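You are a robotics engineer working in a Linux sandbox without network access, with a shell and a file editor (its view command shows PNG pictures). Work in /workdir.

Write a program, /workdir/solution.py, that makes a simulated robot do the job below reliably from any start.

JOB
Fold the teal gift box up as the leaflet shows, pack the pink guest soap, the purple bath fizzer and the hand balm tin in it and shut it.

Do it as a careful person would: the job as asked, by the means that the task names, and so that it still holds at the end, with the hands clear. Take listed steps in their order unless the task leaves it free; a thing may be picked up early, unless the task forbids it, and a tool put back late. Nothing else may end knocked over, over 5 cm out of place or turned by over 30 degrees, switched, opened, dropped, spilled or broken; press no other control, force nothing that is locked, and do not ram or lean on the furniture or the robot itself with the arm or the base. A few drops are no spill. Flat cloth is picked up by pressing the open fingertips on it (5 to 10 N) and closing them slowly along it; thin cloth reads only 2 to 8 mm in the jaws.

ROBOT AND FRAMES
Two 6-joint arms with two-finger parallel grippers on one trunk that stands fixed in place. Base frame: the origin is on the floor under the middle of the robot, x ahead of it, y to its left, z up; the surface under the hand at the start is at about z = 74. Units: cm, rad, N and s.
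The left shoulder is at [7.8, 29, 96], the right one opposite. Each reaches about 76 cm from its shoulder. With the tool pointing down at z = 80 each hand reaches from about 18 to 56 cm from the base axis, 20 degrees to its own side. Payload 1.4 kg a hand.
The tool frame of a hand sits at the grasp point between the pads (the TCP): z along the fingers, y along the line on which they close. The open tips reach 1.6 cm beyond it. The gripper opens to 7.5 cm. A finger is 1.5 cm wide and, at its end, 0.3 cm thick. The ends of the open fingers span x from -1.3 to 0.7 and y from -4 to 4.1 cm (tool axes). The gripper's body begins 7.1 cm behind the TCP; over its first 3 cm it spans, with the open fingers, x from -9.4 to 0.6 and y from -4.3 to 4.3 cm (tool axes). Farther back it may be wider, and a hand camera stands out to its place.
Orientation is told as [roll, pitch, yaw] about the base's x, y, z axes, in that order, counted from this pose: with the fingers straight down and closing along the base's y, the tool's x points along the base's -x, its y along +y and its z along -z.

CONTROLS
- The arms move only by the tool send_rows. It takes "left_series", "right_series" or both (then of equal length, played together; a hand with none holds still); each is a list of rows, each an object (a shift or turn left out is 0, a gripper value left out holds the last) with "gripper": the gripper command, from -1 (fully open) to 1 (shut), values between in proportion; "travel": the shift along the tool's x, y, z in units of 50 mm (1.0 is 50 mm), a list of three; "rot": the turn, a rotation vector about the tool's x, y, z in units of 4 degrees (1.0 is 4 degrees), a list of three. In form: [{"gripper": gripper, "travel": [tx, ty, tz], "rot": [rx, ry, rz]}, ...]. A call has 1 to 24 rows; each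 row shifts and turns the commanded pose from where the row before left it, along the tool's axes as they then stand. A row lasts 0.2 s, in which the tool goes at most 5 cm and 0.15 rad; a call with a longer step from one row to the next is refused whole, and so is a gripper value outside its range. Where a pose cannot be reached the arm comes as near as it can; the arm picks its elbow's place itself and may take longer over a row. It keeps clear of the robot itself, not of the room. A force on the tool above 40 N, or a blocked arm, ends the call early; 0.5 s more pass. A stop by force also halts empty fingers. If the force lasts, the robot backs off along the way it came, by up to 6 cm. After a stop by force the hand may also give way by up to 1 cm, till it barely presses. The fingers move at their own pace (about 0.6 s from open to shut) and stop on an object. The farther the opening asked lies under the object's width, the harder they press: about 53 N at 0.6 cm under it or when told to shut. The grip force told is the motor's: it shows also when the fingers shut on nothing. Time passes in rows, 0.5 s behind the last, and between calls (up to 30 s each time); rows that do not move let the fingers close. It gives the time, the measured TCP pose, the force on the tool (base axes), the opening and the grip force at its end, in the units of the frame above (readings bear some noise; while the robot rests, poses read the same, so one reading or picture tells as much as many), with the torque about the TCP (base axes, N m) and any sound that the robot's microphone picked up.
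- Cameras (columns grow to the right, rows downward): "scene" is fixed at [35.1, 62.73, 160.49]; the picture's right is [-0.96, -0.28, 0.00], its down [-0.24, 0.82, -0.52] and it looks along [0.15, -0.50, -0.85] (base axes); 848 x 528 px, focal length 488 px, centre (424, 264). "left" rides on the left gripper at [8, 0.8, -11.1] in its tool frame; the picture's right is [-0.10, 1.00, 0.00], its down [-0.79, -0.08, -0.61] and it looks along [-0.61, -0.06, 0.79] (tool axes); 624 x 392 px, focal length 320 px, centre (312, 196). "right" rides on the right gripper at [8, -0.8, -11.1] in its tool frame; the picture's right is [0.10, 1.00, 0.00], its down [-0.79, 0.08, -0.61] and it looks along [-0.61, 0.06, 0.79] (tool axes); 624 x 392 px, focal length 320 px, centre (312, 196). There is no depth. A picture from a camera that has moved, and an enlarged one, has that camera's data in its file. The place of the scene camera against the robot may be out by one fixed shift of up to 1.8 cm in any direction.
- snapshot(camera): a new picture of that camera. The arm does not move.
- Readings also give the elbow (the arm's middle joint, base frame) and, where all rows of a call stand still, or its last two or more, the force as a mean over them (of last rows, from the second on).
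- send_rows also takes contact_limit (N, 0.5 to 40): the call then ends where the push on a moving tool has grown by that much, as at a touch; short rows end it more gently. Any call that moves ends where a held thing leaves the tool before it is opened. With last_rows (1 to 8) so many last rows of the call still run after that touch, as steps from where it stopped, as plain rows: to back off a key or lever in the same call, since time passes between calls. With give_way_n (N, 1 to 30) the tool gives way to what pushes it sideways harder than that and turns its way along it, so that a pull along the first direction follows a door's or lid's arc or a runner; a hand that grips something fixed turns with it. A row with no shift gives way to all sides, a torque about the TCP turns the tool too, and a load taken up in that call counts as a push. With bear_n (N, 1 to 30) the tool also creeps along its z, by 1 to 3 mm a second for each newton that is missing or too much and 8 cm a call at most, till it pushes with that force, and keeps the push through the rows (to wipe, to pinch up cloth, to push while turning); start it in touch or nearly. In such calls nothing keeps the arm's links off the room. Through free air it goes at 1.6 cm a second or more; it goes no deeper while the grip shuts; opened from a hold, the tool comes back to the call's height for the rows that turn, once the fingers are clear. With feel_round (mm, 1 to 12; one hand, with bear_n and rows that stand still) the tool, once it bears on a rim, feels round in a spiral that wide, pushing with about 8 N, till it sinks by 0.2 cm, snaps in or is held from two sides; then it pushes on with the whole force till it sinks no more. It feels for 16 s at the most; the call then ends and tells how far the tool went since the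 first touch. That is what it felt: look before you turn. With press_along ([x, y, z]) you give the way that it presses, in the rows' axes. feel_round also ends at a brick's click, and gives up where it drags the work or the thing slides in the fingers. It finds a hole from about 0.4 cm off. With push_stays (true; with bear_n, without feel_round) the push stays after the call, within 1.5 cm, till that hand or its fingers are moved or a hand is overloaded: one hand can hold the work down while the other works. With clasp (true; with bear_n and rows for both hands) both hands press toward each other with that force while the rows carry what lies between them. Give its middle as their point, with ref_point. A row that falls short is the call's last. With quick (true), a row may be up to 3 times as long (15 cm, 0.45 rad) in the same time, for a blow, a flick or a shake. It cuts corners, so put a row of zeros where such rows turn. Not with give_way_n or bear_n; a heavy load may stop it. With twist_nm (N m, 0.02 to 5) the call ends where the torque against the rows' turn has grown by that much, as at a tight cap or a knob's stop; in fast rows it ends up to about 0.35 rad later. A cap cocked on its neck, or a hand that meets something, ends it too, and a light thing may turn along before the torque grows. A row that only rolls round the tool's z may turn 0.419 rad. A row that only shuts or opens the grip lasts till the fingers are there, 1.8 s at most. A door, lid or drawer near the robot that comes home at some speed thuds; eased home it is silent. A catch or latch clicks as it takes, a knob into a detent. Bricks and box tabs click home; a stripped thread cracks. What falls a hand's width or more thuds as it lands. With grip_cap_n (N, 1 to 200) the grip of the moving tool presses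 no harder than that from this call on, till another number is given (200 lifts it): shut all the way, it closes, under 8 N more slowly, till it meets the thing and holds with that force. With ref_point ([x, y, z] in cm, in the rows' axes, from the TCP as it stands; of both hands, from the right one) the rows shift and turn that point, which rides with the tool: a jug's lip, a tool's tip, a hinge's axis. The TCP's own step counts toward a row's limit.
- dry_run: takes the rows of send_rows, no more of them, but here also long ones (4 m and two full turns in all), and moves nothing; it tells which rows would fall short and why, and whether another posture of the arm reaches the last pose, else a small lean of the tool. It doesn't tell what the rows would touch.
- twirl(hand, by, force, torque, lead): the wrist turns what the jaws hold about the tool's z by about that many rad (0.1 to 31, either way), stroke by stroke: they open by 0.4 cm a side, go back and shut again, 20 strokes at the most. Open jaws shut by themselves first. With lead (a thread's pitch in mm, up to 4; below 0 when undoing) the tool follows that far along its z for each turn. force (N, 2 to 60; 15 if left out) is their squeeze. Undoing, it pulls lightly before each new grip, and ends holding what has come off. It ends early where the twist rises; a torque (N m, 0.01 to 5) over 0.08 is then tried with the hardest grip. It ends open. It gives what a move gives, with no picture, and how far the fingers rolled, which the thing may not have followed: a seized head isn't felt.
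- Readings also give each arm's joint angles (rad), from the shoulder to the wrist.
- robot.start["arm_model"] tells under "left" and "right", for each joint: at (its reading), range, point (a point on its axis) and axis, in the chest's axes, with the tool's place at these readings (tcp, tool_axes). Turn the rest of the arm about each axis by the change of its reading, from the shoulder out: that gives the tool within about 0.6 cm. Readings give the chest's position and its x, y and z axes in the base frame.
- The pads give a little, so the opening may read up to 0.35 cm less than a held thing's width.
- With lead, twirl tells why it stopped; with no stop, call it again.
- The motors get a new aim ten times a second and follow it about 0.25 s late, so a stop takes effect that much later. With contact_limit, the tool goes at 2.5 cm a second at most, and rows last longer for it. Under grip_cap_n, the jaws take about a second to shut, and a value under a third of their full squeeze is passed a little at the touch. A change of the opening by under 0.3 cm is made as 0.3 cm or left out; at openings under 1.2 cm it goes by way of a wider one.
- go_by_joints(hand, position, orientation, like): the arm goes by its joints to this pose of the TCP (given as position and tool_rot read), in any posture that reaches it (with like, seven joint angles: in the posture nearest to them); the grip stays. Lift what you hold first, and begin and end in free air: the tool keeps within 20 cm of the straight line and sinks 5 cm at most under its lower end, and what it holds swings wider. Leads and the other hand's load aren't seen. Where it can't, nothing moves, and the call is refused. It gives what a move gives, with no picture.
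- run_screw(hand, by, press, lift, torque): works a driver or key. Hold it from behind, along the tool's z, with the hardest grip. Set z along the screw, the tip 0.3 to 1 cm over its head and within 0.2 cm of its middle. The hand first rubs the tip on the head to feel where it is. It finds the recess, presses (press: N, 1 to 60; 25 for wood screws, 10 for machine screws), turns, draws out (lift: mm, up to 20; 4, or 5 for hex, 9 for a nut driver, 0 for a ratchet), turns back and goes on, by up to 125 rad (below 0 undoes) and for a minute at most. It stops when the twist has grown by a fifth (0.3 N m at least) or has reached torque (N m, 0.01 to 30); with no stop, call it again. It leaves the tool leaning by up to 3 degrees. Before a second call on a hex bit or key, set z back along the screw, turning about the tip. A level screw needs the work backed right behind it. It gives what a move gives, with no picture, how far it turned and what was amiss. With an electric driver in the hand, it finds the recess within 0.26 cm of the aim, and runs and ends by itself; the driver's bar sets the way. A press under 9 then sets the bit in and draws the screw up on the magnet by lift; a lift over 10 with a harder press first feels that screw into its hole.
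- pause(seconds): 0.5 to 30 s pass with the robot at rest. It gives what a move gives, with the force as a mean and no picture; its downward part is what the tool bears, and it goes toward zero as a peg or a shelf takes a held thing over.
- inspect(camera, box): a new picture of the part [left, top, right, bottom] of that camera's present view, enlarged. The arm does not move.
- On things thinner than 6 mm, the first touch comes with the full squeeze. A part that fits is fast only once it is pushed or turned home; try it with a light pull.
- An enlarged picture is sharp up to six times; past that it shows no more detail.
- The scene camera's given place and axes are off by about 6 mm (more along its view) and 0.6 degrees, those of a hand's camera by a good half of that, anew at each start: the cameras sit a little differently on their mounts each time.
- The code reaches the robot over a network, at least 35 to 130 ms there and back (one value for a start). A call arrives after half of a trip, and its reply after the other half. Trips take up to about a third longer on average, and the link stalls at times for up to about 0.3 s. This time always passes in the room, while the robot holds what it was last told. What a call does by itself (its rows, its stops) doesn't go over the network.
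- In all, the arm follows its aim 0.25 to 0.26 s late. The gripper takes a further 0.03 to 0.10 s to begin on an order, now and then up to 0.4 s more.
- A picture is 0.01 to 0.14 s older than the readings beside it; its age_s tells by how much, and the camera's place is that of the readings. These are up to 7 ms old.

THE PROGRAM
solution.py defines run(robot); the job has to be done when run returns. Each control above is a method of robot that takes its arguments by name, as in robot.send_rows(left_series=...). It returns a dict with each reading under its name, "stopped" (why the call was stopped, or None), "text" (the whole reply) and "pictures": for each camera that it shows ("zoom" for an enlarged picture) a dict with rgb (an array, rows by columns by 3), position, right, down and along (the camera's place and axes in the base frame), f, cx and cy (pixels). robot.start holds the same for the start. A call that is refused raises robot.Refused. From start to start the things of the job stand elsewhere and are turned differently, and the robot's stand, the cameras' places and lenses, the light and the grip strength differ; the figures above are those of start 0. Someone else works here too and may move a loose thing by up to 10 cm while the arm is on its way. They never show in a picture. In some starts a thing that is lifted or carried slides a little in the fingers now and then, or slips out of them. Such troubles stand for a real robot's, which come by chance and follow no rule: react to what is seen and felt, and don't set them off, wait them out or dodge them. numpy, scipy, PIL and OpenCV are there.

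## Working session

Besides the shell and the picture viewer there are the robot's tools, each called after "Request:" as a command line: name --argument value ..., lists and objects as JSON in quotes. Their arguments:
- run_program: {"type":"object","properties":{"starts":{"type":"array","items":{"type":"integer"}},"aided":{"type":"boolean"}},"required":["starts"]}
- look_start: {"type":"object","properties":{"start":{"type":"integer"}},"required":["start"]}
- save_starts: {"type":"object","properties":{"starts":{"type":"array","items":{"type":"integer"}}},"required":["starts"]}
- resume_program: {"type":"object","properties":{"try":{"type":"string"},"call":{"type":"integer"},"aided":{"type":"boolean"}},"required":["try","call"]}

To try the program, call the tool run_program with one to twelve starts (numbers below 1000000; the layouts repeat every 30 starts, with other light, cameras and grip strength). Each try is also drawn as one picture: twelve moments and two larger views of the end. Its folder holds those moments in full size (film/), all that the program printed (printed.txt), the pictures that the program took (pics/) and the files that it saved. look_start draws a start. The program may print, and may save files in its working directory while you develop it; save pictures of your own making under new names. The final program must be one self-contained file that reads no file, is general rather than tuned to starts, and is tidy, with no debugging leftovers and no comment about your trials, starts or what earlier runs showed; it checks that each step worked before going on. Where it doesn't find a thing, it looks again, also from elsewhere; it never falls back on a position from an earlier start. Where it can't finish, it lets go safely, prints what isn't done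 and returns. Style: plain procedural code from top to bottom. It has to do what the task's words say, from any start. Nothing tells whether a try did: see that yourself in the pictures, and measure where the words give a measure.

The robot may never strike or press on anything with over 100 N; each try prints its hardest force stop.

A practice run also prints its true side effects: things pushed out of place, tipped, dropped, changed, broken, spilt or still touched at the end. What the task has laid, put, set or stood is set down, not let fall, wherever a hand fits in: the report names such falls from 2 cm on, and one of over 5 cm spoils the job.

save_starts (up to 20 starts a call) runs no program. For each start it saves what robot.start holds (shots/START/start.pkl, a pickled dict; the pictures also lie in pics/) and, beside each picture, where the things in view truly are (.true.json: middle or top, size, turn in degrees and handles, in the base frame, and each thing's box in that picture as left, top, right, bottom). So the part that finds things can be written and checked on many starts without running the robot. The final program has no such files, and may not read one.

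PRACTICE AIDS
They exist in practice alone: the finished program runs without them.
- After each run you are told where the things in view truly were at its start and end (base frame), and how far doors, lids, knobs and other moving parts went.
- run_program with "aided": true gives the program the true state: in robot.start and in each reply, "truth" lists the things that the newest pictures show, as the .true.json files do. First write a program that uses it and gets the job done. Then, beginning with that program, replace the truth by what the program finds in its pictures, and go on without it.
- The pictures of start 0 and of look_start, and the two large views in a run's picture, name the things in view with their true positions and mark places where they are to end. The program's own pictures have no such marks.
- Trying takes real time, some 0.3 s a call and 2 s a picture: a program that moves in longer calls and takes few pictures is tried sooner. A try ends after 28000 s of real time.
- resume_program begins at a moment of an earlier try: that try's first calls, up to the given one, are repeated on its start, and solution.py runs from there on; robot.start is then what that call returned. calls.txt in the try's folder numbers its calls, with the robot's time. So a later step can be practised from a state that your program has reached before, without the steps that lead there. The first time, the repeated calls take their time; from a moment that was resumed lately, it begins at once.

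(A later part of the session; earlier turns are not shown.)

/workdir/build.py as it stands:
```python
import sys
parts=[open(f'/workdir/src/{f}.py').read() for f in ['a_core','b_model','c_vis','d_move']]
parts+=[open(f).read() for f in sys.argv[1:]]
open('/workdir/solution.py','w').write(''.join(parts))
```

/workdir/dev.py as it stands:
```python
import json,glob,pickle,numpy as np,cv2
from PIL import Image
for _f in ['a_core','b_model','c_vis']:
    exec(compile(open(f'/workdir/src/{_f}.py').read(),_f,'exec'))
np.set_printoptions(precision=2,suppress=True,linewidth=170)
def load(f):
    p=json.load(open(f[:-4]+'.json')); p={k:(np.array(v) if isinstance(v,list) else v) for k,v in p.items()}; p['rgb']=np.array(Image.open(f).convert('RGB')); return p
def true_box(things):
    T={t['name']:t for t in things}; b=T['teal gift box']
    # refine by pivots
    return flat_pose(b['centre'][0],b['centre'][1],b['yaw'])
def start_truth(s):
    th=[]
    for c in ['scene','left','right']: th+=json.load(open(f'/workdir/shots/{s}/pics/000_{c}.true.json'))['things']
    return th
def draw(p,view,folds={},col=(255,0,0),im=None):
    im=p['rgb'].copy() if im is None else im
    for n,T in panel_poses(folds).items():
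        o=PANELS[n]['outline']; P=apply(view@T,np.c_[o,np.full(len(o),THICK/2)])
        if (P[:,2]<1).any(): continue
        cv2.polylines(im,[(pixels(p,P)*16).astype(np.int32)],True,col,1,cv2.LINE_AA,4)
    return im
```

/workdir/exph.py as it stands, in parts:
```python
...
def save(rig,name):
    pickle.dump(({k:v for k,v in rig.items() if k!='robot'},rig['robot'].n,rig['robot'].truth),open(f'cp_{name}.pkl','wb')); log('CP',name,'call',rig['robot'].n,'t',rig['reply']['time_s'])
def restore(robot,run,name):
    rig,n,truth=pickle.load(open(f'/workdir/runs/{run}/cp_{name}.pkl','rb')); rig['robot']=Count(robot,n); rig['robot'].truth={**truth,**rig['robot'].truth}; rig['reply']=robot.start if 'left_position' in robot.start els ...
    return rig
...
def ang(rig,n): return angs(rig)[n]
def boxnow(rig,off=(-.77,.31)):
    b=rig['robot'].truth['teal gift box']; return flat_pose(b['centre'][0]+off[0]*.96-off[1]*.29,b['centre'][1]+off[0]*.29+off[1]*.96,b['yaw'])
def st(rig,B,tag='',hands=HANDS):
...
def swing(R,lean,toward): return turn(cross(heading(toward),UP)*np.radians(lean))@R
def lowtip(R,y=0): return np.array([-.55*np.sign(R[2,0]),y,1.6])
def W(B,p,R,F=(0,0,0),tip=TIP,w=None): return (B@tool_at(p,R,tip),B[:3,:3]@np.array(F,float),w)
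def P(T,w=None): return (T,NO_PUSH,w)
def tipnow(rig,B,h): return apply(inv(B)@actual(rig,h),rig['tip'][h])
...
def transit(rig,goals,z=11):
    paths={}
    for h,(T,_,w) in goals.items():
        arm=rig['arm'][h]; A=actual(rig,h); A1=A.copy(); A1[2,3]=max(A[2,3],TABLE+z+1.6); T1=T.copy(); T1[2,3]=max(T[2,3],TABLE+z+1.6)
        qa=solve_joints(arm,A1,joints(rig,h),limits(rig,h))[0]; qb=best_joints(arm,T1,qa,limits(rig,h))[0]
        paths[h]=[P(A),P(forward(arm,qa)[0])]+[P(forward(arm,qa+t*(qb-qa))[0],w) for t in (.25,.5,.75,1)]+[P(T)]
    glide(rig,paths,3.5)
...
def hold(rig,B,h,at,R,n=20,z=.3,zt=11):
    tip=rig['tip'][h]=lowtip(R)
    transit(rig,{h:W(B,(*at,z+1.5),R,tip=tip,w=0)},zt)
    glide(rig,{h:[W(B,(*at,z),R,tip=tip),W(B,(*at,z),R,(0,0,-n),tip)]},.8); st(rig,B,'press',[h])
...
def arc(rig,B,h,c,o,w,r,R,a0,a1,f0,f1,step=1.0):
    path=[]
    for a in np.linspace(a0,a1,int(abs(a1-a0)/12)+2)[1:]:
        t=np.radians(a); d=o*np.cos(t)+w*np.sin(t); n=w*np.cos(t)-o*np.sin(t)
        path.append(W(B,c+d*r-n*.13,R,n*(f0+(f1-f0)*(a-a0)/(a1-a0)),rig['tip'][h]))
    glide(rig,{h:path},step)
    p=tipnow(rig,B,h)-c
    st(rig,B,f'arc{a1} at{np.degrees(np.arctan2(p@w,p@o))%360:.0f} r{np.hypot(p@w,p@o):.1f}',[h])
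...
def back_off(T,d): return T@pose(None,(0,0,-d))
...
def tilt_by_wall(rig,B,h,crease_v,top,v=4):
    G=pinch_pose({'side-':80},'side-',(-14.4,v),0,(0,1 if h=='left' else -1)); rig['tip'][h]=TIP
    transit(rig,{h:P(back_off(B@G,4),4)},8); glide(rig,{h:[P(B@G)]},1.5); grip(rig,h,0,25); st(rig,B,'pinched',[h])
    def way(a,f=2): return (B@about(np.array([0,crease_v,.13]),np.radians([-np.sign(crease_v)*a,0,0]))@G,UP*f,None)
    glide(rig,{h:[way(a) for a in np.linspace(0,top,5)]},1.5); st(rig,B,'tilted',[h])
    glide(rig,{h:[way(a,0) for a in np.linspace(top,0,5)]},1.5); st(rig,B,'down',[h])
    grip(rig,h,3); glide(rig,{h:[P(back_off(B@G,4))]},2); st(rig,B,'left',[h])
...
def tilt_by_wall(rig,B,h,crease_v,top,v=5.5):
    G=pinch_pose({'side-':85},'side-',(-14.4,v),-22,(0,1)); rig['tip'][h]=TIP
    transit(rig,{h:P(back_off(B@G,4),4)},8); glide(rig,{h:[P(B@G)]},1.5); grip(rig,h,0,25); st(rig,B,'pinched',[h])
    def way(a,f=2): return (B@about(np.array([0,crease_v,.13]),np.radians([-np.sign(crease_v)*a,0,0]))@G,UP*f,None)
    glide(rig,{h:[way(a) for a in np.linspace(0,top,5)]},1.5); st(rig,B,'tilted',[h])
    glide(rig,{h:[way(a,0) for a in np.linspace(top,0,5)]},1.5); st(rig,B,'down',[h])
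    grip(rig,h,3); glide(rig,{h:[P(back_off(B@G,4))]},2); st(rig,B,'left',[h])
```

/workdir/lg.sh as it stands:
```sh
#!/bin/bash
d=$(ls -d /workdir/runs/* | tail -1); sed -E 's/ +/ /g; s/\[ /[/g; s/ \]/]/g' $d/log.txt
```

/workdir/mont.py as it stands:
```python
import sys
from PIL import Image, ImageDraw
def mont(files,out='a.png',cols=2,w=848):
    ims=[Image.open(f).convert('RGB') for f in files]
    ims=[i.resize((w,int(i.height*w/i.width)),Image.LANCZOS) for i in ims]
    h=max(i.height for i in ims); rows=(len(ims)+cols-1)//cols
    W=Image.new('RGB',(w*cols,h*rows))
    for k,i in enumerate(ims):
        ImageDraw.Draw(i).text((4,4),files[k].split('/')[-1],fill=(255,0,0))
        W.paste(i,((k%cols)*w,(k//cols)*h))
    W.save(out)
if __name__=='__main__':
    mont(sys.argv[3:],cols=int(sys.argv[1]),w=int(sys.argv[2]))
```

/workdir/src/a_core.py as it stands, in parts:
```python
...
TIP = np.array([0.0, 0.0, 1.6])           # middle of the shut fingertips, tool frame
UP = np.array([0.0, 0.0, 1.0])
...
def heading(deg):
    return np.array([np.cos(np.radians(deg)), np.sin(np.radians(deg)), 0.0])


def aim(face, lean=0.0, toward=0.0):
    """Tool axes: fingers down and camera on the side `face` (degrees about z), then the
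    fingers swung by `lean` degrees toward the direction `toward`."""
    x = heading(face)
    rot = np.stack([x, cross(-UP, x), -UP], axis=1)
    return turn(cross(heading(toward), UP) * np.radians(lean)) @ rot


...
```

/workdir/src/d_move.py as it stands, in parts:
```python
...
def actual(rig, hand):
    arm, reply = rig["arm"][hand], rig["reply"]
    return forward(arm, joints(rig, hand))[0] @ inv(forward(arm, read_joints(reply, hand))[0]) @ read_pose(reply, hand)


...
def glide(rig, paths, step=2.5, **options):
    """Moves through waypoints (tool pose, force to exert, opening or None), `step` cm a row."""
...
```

```bash
cd /workdir; ./lg.sh; python3 mont.py 3 600 $(ls runs/035*/pics/*right.png | tail -3)
```

```text
263 seen R[-2.02 -22.17 6.13] F[-0.1 0.8 -1.] box[0. 0.] -0 t0 front=4.3
269 press L[1.42 2.41 -0.22] F[1.3 -0.4 -21.2] box[0. 0.] -0 t0 
271 under R[-2.25 -19.46 0.17] F[-0.1 3.5 -2.7] box[0. 0.] -0 t0 front=3.1 top=-0.8 inner=-0.6
273 arc20 at17 r9.9 R[-2.5 -17.66 3.03] F[0.5 2.1 1.3] box[0. 0.] -0 t0 front=6.3 top=0.9 inner=1.1
274 arc40 at45 r9.3 R[-1.76 -14.79 6.69] F[-0.1 0.1 0.2] box[0. 0.] -0 t0 
276 arc60 at66 r9.7 R[-1.83 -12.02 8.98] F[0. 0.2 -0.2] box[0. 0.] -0 t0 
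277 arc80 at87 r10.2 R[-1.87 -8.71 10.34] F[-0.1 0.2 -0.6] box[0. 0.] -0 t0 
281 opened R[-1.65 -7.03 10.54] F[-0.1 -0.1 0.7] box[0. 0.] -0 t0 
CP front call 133 t 280.7
282 arc10 at27 r5.7 R[-1.84 -5.61 10.49] F[-0. 0.3 -0.8] box[0. 0.] -0 t0 
283 arc25 at45 r6.6 R[-1.91 -3.52 10.1] F[-0.1 0.3 -0.8] box[0. 0.] -0 t0 
284 arc40 at57 r6.2 R[-2.25 -2.91 8.81] F[-0. -0. -0.6] box[0. 0.] -0 t0 
285 arc55 at69 r5.3 R[-2.45 -3.24 7.35] F[-0.1 0. -0.9] box[0. 0.] -0 t0 
286 arc70 at85 r4.1 R[-2.66 -4.04 5.8] F[-0.2 -0.1 -1.1] box[0. 0.] -0 t0 
287 arc85 at114 r3.3 R[-3.07 -5.14 4.11] F[0.2 0. -1.2] box[0. 0.] -0 t0 
CP over call 139 t 286.6
 STOP 288.4 None ['left hand out of reach, approached as far as the arm can: row 6 (row 6: the arm would meet the other arm; short by 1.7 cm and 0.0 rad)']
288 alone R[-3.1 -5.11 4.12] F[0.2 0. -1.2] box[0. 0.] -0 t0 
 STOP 289.3 None ['right hand out of reach, approached as far as the arm can: row 1 (row 1: the arm would meet the other arm; short by 1.0 cm and 0.017 rad)']
289 arc100 at114 r3.3 R[-3.1 -5.12 4.09] F[-0. 0.1 -0.2] box[0. 0.] -0 t0 
 STOP 290.1 None ['right hand out of reach, approached as far as the arm can: row 1 (row 1: the arm would meet the other arm; short by 1.4 cm and 0.035 rad)']
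290 arc115 at114 r3.3 R[-3.1 -5.12 4.09] F[-0. 0.1 -0.2] box[0. 0.] -0 t0 
 STOP 290.8 None ['right hand out of reach, approached as far as the arm can: row 1 (row 1: the arm would meet the other arm; short by 2.0 cm and 0.035 rad)']
291 arc130 at114 r3.3 R[-3.1 -5.12 4.09] F[-0. 0.1 -0.2] box[0. 0.] -0 t0 
 STOP 291.6 None ['right hand out of reach, approached as far as the arm can: row 1 (row 1: the arm would meet the other arm; short by 1.7 cm and 0.035 rad)']
292 arc145 at114 r3.3 R[-3.1 -5.12 4.09] F[-0. 0.1 -0.2] box[0. 0.] -0 t0 
```

View /workdir/a.png

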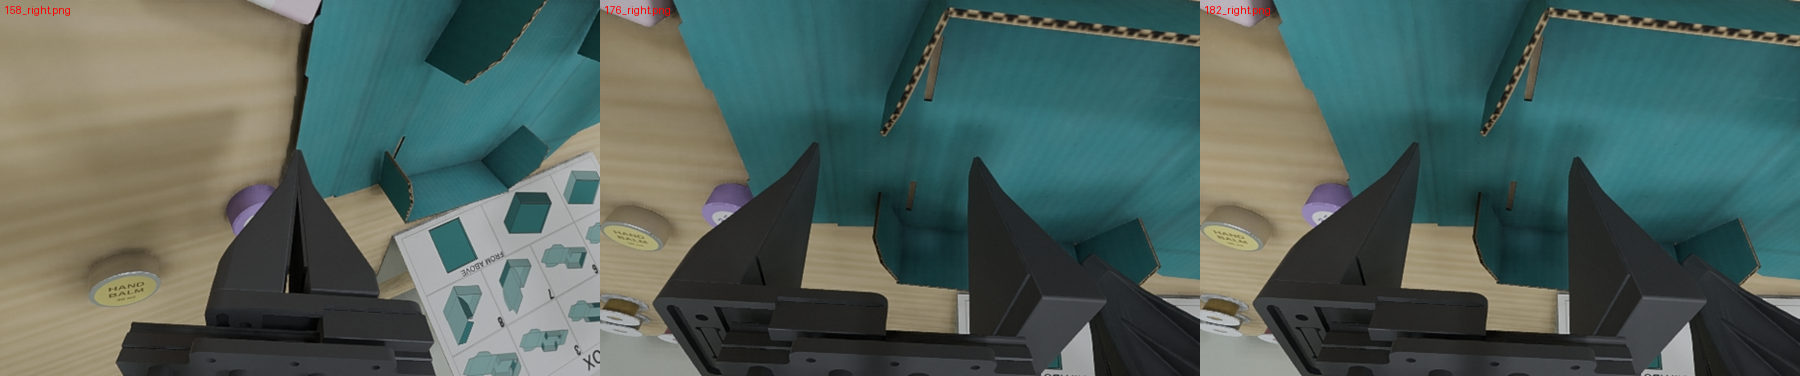

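```bash
cd /workdir; cat >> exph.py <<'E'
def retreat(rig,h,d=6): glide(rig,{h:[P(back_off(actual(rig,h),.5)),P(back_off(actual(rig,h),d))]},2.5)
def under(rig,B,h,edge,out,R,depth=1.5):
    o=heading(out); e=np.array([*edge,0]); tip=rig['tip'][h]=TIP
    V=lambda p,F=(0,0,0): W(B,p,R,F,tip,0)
    glide(rig,{h:[V(e+o*2+UP*2),V(e+o*2),V(e+o*2,(0,0,-2.5))]},1)
    p=tipnow(rig,B,h); q=e-o*depth; q[2]=p[2]
    glide(rig,{h:[V(p,-2*UP-2*o),V(q,-2*UP-2*o)]},.8); st(rig,B,'under',[h])
E
cat > exp.py <<'E'

def run(robot):
    rig=restore(robot,'034_start18','ears'); B=boxnow(rig); h='right'
    retreat(rig,h,3); R=aim(270,42,90); glide(rig,{h:[W(B,(1,-11.3,1.5),R,tip=lowtip(R)),W(B,(1,-11.3,.3),R,tip=lowtip(R)),W(B,(1,-11.3,.3),R,(0,0,-18),lowtip(R))]},.8)
    tilt_by_wall(rig,B,'left',-8.15,40)
    R=swing(aim(180,25,90),8,0); retreat(rig,h); rig['tip'][h]=TIP
    transit(rig,{h:W(B,(-2,-22,6),R,w=0)}); rig['robot'].snapshot(camera='right'); st(rig,B,'seen',[h]); B=boxnow(rig)
    hold(rig,B,'left',(2,2),aim(90,40,270),22)
    under(rig,B,h,(-2,-19.1),270,R)
    c=np.array([-2,-8.15,.13])
    for a0,a1 in ((0,20),(20,40),(40,60),(60,80)):
        arc(rig,B,h,c,heading(270),UP,9.3,R,a0,a1,2,2)
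    if ang(rig,'front')<50: return
    R=aim(180,14,0); s=np.sign(R[1,1]); p=tipnow(rig,B,h)
    glide(rig,{h:[W(B,p,R,(0,2,0))]},1)
    tip=rig['tip'][h]=lowtip(R,4.0*s)
    glide(rig,{h:[W(B,p+(0,.3,0),R,(0,2,0),tip,7.5)]},.6); st(rig,B,'opened',[h])
    save(rig,'front')
    c=np.array([-2,-8.15,5.43])
    for a0,a1,f in ((-10,10,3),(10,25,5),(25,40,6),(40,55,6),(55,70,6)):
        arc(rig,B,h,c,UP,heading(90),4.3,R,a0,a1,f,f)
    save(rig,'over')
    retreat(rig,'left',12); st(rig,B,'alone',[h]); rig['robot'].snapshot(camera='right')
    for a0,a1,f in ((70,85,6),(85,100,6),(100,115,6),(115,130,5),(130,145,5)):
        arc(rig,B,h,c,UP,heading(90),4.3,R,a0,a1,f,f)
    rig['robot'].snapshot(camera='right')
E
python3 build.py exph.py exp.py
```

```text
(no output)
```

Request:
resume_program --try "034_start18" --call 111 --aided true

```text
start 18: the program ran to its end; ended at 294 s after 35 calls; force stops 0; side effects: wb box inner is still touched; picture: runs/036_start18/film.png
truly, at the start (base frame, cm): teal gift box middle [41.6, 11.6, 74.1], turned 17.0 degrees; pink guest soap middle [29.4, -14.4, 75.2], turned -113.0 degrees; teal gift box inside top [41.5, 11.8, 74.3], turned 17.0 degrees; purple bath fizzer middle [48.6, -14.2, 75.1], turned 37.0 degrees; hand balm tin middle [52.4, -26.2, 75.0], turned 71.0 degrees; teal gift box left side middle [29.8, 8.0, 74.1], turned to 0.0 degrees (shut 90.0, open 0.0); teal gift box left front ear middle [32.9, -2.3, 74.1], turned to -0.0 degrees (shut 90.0, open 0.0); teal gift box left back ear middle [26.7, 18.3, 74.1], turned to 0.0 degrees (shut 90.0, open 0.0); teal gift box front wall middle [44.7, 1.2, 74.1], turned to -0.0 degrees (shut 90.0, open 0.0); teal gift box back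 wall middle [38.4, 22.0, 74.1], turned to -0.0 degrees (shut 90.0, open 0.0); teal gift box wall top middle [45.6, -1.6, 74.1], turned to -0.0 degrees (shut 90.0, open 0.0); teal gift box left lid wing middle [24.5, 28.9, 74.1], turned to 0.0 degrees (shut 90.0, open 0.0); teal gift box inner wall middle [46.4, -4.4, 74.1], turned to -0.0 degrees (shut 90.0, open 0.0); teal gift box lid middle [35.4, 31.8, 74.1], turned to 0.0 degrees (shut 90.0, open 0.0); teal gift box right side middle [53.3, 15.2, 74.1], turned to 0.0 degrees (shut 90.0, open 0.0); teal gift box right front ear middle [56.5, 4.9, 74.1], turned to -0.0 degrees (shut 90.0, open 0.0)
truly, at the end (base frame, cm): teal gift box middle [41.7, 7.8, 74.1], turned -5.0 degrees; pink guest soap middle [29.4, -14.4, 75.2], turned -113.0 degrees; teal gift box inside top [41.7, 7.9, 74.3], turned -5.0 degrees; purple bath fizzer middle [48.4, -14.7, 75.1], turned 45.0 degrees; hand balm tin middle [52.4, -26.2, 75.0], turned 71.0 degrees; teal gift box wall top middle [41.0, 0.2, 79.7], turned to 45.4 degrees (shut 90.0, open 0.0); teal gift box inner wall middle [41.3, 3.0, 79.8], turned to 44.8 degrees (shut 90.0, open 0.0); teal gift box front wall middle [41.0, -0.2, 76.8], turned to 92.7 degrees (shut 90.0, open 0.0); teal gift box left front ear middle [33.8, 1.7, 77.1], turned to 111.5 degrees (shut 90.0, open 0.0); teal gift box right back ear middle [49.7, 15.9, 77.2], turned to 71.2 degrees (shut 90.0, open 0.0); teal gift box right front ear middle [48.4, 0.4, 77.1], turned to 111.9 degrees (shut 90.0, open 0.0); teal gift box back wall middle [42.6, 18.6, 74.1], turned to 0.0 degrees (shut 90.0, open 0.0); teal gift box left back ear middle [35.2, 17.2, 77.1], turned to 70.5 degrees (shut 90.0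, open 0.0); teal gift box left side middle [31.7, 8.6, 76.8], turned to 82.3 degrees (shut 90.0, open 0.0); teal gift box right side middle [51.6, 6.9, 76.8], turned to 82.3 degrees (shut 90.0, open 0.0); teal gift box lid middle [43.5, 28.8, 74.1], turned to -0.0 degrees (shut 90.0, open 0.0)
truly, parts that move: teal gift box left side turns from 90 (shut) to 0 (open) degrees: 0 at the start, 0 to 161.1 on the way, 82.3 at the end; teal gift box left front ear turns from 90 (shut) to 0 (open) degrees: -0 at the start, -77.4 to 139.4 on the way, 111.5 at the end; teal gift box left back ear turns from 90 (shut) to 0 (open) degrees: 0 at the start, -77.4 to 137.8 on the way, 70.5 at the end; teal gift box front wall turns from 90 (shut) to 0 (open) degrees: -0 at the start, -1.3 to 94.8 on the way, 92.7 at the end; teal gift box back wall turns from 90 (shut) to 0 (open) degrees: -0 at the start, -4.5 to 0.3 on the way, 0 at the end; teal gift box wall top turns from 90 (shut) to 0 (open) degrees: -0 at the start, -0 to 55.9 on the way, 45.4 at the end; teal gift box left lid wing turns from 90 (shut) to 0 (open) degrees: 0 at the start, 0 to 0 on the way, 0 at the end; teal gift box inner wall turns from 90 (shut) to 0 (open) degrees: -0 at the start, -0 to 44.8 on the way, 44.8 at the end
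```

```bash
cd /workdir; ./lg.sh; python3 mont.py 3 600 $(ls runs/036*/pics/*right.png | tail -3)
```

```text
 grip left 0.23 24.4
250 pinched L[-9.98 5.01 3.3] F[-0.1 0.1 -0.1] box[0. 0.] -0 t0 side-=85.2
253 tilted L[-10.05 -0.13 11.25] F[-0. 0.5 2.] box[-0. -1.8] -0 t39 side-=83.5 fe-=77.0 front=35.5 back=-2.0 top=3.8 lid=-0.7 side+=79.8 fe+=72.1
255 down L[-9.99 5.07 3.39] F[0.1 -0.6 -0.4] box[0. 0.] -0 t0 side-=85.1 fe-=71.5 front=0.1 back=-0.2 top=1.4 lid=0.1 side+=78.8 fe+=69.6
 grip left 3.04 0.1
257 left L[-10.42 6.51 6.54] F[-1.6 1.2 4.9] box[0. 0.] -0 t0 
263 seen R[-2.02 -21.82 6.34] F[0.2 0.4 -1.] box[0. 0.] -0 t0 front=7.0
268 press L[1.5 1.92 -0.14] F[1. 0.5 -20.2] box[0. 0.] -0 t0 
272 under R[-2.56 -19.12 -0.26] F[0.6 6.4 -7.2] box[0. 0.] -0 t0 top=0.3
274 arc20 at15 r10.5 R[-2.49 -18.3 2.84] F[0.3 3.7 -0.2] box[-0. 0.1] -0 t0 front=21.1 top=3.2 inner=2.7
275 arc40 at35 r9.9 R[-2.48 -16.2 5.84] F[0.5 3.4 -0.2] box[-0. 0.1] -0 t0 side-=81.4 fe-=73.8 front=34.8 top=9.0 inner=7.9 side+=78.4 fe+=69.9
276 arc60 at59 r9.4 R[-2.44 -12.97 8.16] F[0.6 2.1 0.1] box[-0. 0.1] -0 t0 side-=77.6 fe-=78.6 front=53.7 top=10.7 inner=9.6 side+=74.2 fe+=76.3
278 arc80 at80 r9.4 R[-2.34 -9.76 9.37] F[0.2 1.6 0.1] box[-0. 0.1] -0 t0 fe-=85.7 front=75.8 top=7.8 inner=6.8 fe+=84.9
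281 opened R[-2.63 -8.74 9.35] F[0.3 0.7 1.1] box[-0. 0.1] -0 t0 fe-=88.2 front=84.7 top=5.8 inner=5.1 fe+=87.9
CP front call 133 t 281.2
282 arc10 at16 r4.6 R[-2.28 -6.92 9.85] F[0. 1.5 -0.2] box[-0. 0.1] -0 t0 fe-=93.1 front=91.1 top=8.2 inner=6.9 fe+=92.5
283 arc25 at32 r4.8 R[-2.31 -5.61 9.55] F[0.2 3. -1.8] box[-0. 0.1] -0 t0 side-=77.3 fe-=109.9 front=94.3 top=13.5 inner=11.5 fe+=105.6
284 arc40 at46 r5.0 R[-2.31 -4.61 8.89] F[0.2 3. -2.9] box[-0. 0.1] -0 t0 fe-=113.3 front=94.8 top=24.7 inner=13.3 fe+=107.7
285 arc55 at57 r5.2 R[-2.31 -3.8 8.22] F[0.5 2.2 -4.5] box[-0. 0.1] -0 t0 fe-=113.0 top=37.3 fe+=107.4
286 arc70 at67 r5.1 R[-2.28 -3.43 7.4] F[0.6 1.3 -6.2] box[-0. 0.1] -0 t0 fe-=109.7 front=94.2 top=48.1 inner=13.7 side+=76.8 fe+=110.3
CP over call 138 t 286.3
288 alone R[-2.31 -3.43 7.4] F[0.6 1.3 -6.2] box[-0. 0.1] -0 t0 top=48.5
290 arc85 at74 r5.0 R[-2.11 -3.36 6.78] F[0.7 0.4 -8.4] box[-0. 0.1] -0 t0 side-=79.5 fe-=111.4 front=93.5 top=55.9 inner=14.3 side+=79.3 fe+=111.7
290 arc100 at80 r4.9 R[-2.09 -3.28 6.27] F[1.3 -0.2 -10.4] box[-0. 0.1] -0 t0 side-=80.8 fe-=112.5 top=54.7 inner=23.7 side+=80.7 fe+=112.8
292 arc115 at85 r4.9 R[-2.11 -3.25 5.83] F[1.8 -1.1 -12.2] box[-0. 0.1] -0 t0 side-=81.3 fe-=111.8 front=93.1 top=46.3 inner=39.6 side+=81.2 fe+=112.2
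293 arc130 at87 r4.8 R[-2.32 -3.31 5.64] F[2.2 -1.1 -12.8] box[-0. 0.1] -0 t0 side-=81.8 front=92.8 top=45.7 inner=42.8 side+=81.8
294 arc145 at88 r4.9 R[-2.28 -3.25 5.58] F[2.8 -2.2 -13.7] box[-0. 0.1] -0 t0 side-=82.2 fe-=111.5 top=45.3 inner=44.8 side+=82.2 fe+=111.9
```

View /workdir/a.png

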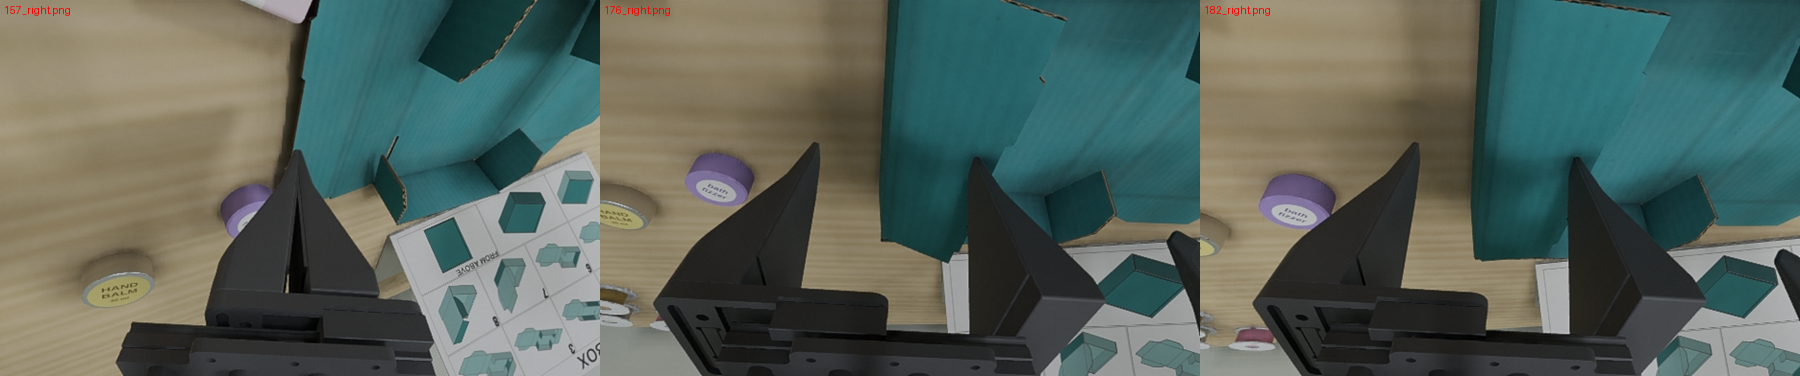

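```bash
cd /workdir && ls && wc -l src/*.py exph.py exp.py design.py && cat src/a_core.py src/b_model.py
```

```text
a.png
all.png
b.png
build.py
d2.py
d3.py
d4.py
design.py
dev.py
exp.py
exph.py
exph_old.py
kin1.py
kin2.py
kin3.py
lg.sh
mont.py
o1.txt
o2.txt
obs.pkl
obs2.pkl
pics
plat.py
rect.py
rect2.py
runs
shape.py
shots
solution.py
src
start0
stiff.py
t.py
tips.py
  138 src/a_core.py
   81 src/b_model.py
   82 src/c_vis.py
  111 src/d_move.py
  218 exph.py
   26 exp.py
   97 design.py
  753 total
import numpy as np
import cv2
from scipy.spatial.transform import Rotation

TABLE = 74.0
HANDS = ("left", "right")
TIP = np.array([0.0, 0.0, 1.6])           # middle of the shut fingertips, tool frame
UP = np.array([0.0, 0.0, 1.0])


# ---------------------------------------------------------------- geometry

def unit(v):
    v = np.asarray(v, float)
    return v / np.linalg.norm(v)


def cross(a, b):
    return np.array([a[1] * b[2] - a[2] * b[1], a[2] * b[0] - a[0] * b[2], a[0] * b[1] - a[1] * b[0]])


def turn(vec):
    """Rotation matrix of a rotation vector (rad)."""
    return cv2.Rodrigues(np.asarray(vec, float))[0]


def turn_vec(rot):
    return Rotation.from_matrix(rot).as_rotvec()


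def pose(rot=None, at=(0, 0, 0)):
    T = np.eye(4)
    if rot is not None:
        T[:3, :3] = rot
    T[:3, 3] = at
    return T


def inv(T):
    return pose(T[:3, :3].T, -T[:3, :3].T @ T[:3, 3])


def apply(T, points):
    return np.asarray(points, float) @ T[:3, :3].T + T[:3, 3]


def about(point, vec):
    """Pose that turns by a rotation vector about an axis through a point."""
    rot = turn(vec)
    return pose(rot, point - rot @ point)


def flat_pose(x, y, yaw_deg):
    return pose(turn(UP * np.radians(yaw_deg)), (x, y, TABLE))


def yaw_of(T):
    return np.degrees(np.arctan2(T[1, 0], T[0, 0]))


def wrap(deg):
    return (deg + 180.0) % 360.0 - 180.0


def blend(A, B, t):
    rot = A[:3, :3] @ turn(t * turn_vec(A[:3, :3].T @ B[:3, :3]))
    return pose(rot, A[:3, 3] + t * (B[:3, 3] - A[:3, 3]))


def heading(deg):
    return np.array([np.cos(np.radians(deg)), np.sin(np.radians(deg)), 0.0])


def aim(face, lean=0.0, toward=0.0):
    """Tool axes: fingers down and camera on the side `face` (degrees about z), then the
    fingers swung by `lean` degrees toward the direction `toward`."""
    x = heading(face)
    rot = np.stack([x, cross(-UP, x), -UP], axis=1)
    return turn(cross(heading(toward), UP) * np.radians(lean)) @ rot


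def tool_at(point, rot, on_tool=TIP):
    """Tool pose that brings the point `on_tool` to `point`."""
    return pose(rot, np.asarray(point, float) - rot @ on_tool)


# ---------------------------------------------------------------- arms

def make_arm(start, hand):
    model = start["arm_model"][hand]
    used = [0, 1, 3, 4, 5, 6]
    chest = pose(np.array(start["chest axes"]).T, start["chest position"])
    u, _, vt = np.linalg.svd(np.array(model["tool_axes"]).T)
    return {"at": np.array(model["at"])[used], "range": np.array(model["range"])[used],
            "point": apply(chest, np.array(model["point"])[used]),
            "axis": np.array([unit(chest[:3, :3] @ model["axis"][i]) for i in used]),
            "tool": chest @ pose(u @ vt, model["tcp"])}


def forward(arm, q):
    """Tool pose, and a point and the direction of each joint's axis."""
    T = np.eye(4)
    points, axes = [], []
    for p, a, d in zip(arm["point"], arm["axis"], q - arm["at"]):
        points.append(T[:3, :3] @ p + T[:3, 3])
        axes.append(T[:3, :3] @ a)
        T = T @ about(p, a * d)
    return T @ arm["tool"], np.array(points), np.array(axes)


def solve_joints(arm, goal, q, limits=None):
    """Joint angles nearest to a tool pose, and by how much (cm) they miss it."""
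    q = np.array(q, float)
    low, high = (arm["range"] if limits is None else limits).T
    for _ in range(40):
        T, points, axes = forward(arm, q)
        err = np.r_[goal[:3, 3] - T[:3, 3], 15 * turn_vec(goal[:3, :3] @ T[:3, :3].T)]
        miss = np.linalg.norm(err)
        if miss < 0.02:
            break
        J = np.vstack([np.cross(axes, T[:3, 3] - points).T, 15 * axes.T])
        slope = J.T @ err
        J = J * ~(((q <= low) & (slope < 0)) | ((q >= high) & (slope > 0)))
        step = np.linalg.solve(J.T @ J + 0.5 * np.eye(6), J.T @ err)
        moved = np.clip(q + step * 0.4 / max(0.4, np.abs(step).max()), low, high)
        if np.abs(moved - q).max() < 2e-4:
            break
        q = moved
    return q, miss


def read_pose(reply, hand):
    rot = Rotation.from_euler("xyz", reply[hand + "_tool_rot"]).as_matrix()
    return pose(rot @ np.diag([-1.0, 1.0, -1.0]), reply[hand + "_position"])


def read_joints(reply, hand):
    return np.array(reply[hand + "_joint angles"])[[0, 1, 3, 4, 5, 6]]


# ---------------------------------------------------------------- the blank

THICK = 0.26


def mirrored(outline):
    return [(-u, v) for u, v in reversed(outline)]


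def both_halves(half):
    return half + mirrored(half)


def make_panels():
    """Each panel of the flat blank: parent, a point of its crease, the crease's direction, outline.
    Box frame: origin under the middle of the floor, u across, v toward the lid, z up."""
    panels = {"floor": (None, (0, 0), (1, 0, 0), both_halves([(9.65, -8.15), (9.65, 8.15)])),
              "front": ("floor", (0, -8.15), (-1, 0, 0), both_halves([(9.75, -13.45), (9.7, -8.15)])),
              "top": ("front", (0, -13.45), (-1, 0, 0), both_halves([(9.3, -14.2), (9.3, -13.45)])),
              "inner": ("top", (0, -14.2), (-1, 0, 0),
                        both_halves([(3.4, -19.3), (3.8, -19.62), (6.8, -19.62), (7.2, -19.3),
                                     (9.0, -19.3), (9.3, -14.2)])),
              "back": ("floor", (0, 8.15), (1, 0, 0), both_halves([(9.6, 8.15), (9.6, 13.45)])),
              "lid": ("back", (0, 13.45), (1, 0, 0), both_halves([(9.2, 13.45), (9.2, 28.8)])),
              "flap": ("lid", (0, 28.8), (1, 0, 0), both_halves([(8.65, 28.8), (7.5, 33.25)]))}
    for s, sign in (("+", 1), ("-", -1)):
        for name, parent, at, axis, outline in (
                ("side", "floor", (9.65, 0), (0, -sign, 0), [(9.65, -7.9), (14.9, -7.9), (14.9, 7.9), (9.65, 7.9)]),
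                ("front ear", "side" + s, (0, -7.9), (-1, 0, 0),
                 [(9.9, -7.9), (9.9, -13.85), (13.65, -13.85), (14.7, -11.8), (14.7, -7.9)]),
                ("back ear", "side" + s, (0, 7.9), (1, 0, 0),
                 [(14.7, 7.9), (14.7, 11.8), (13.65, 13.85), (9.9, 13.85), (9.9, 7.9)]),
                ("wing", "lid", (9.2, 0), (0, -sign, 0),
                 [(9.2, 14.1), (9.9, 14.2), (10.75, 14.65), (11.7, 15.6), (12.75, 17.25), (13.6, 19.0),
                  (13.6, 26.3), (9.2, 28.2)])):
            panels[name + s] = (parent, (sign * at[0], at[1]), axis, outline if sign > 0 else mirrored(outline))
    return {name: {"parent": parent, "crease": np.array([*at, THICK / 2]), "axis": np.array(axis, float),
                   "outline": np.array(outline)} for name, (parent, at, axis, outline) in panels.items()}


PANELS = make_panels()
SLOTS = [np.array([(a, -7.85), (a, -7.35), (b, -7.35), (b, -7.85)]) for a, b in ((3.55, 7.15), (-7.15, -3.55))]


def panel_poses(folds):
    """Pose of each panel in the box frame, for the creases' angles (degrees)."""
    poses = {"floor": np.eye(4)}
    for name, panel in PANELS.items():
        if panel["parent"]:
            poses[name] = poses[panel["parent"]] @ about(panel["crease"], panel["axis"] * np.radians(folds.get(name, 0)))
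    return poses


def inside(points, outline):
    """Which 2-D points lie in a polygon."""
    a, b = outline, np.roll(outline, -1, axis=0)
    x, y = points[:, :1], points[:, 1:2]
    slope = (b[:, 0] - a[:, 0]) / (b[:, 1] - a[:, 1] + 1e-12)
    return (((a[:, 1] > y) != (b[:, 1] > y)) & (x < a[:, 0] + slope * (y - a[:, 1]))).sum(1) % 2 == 1


def make_rim(spacing=0.6):
    """Points along all panels' outlines: panel index, place, outward normal, and whether it is a crease."""
    index, places, normals = [], [], []
    loops = [(i, p["outline"]) for i, p in enumerate(PANELS.values())] + [(0, slot) for slot in SLOTS]
    for i, outline in loops:
        for a, b in zip(outline, np.roll(outline, -1, axis=0)):
            count = int(round(np.linalg.norm(b - a) / spacing))
            for t in (np.arange(count) + 0.5) / max(count, 1):
                index.append(i)
                places.append([*(a + t * (b - a)), THICK / 2])
                normals.append(unit([b[1] - a[1], a[0] - b[0], 0]))
    index, places, normals = np.array(index), np.array(places), np.array(normals)
    beyond = (places + 0.05 * normals)[:, :2]
    crease = np.any([inside(beyond, p["outline"]) & (index != i) for i, p in enumerate(PANELS.values())], axis=0)
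    return {"panel": index, "at": places, "out": normals, "crease": crease}


RIM = make_rim()
```

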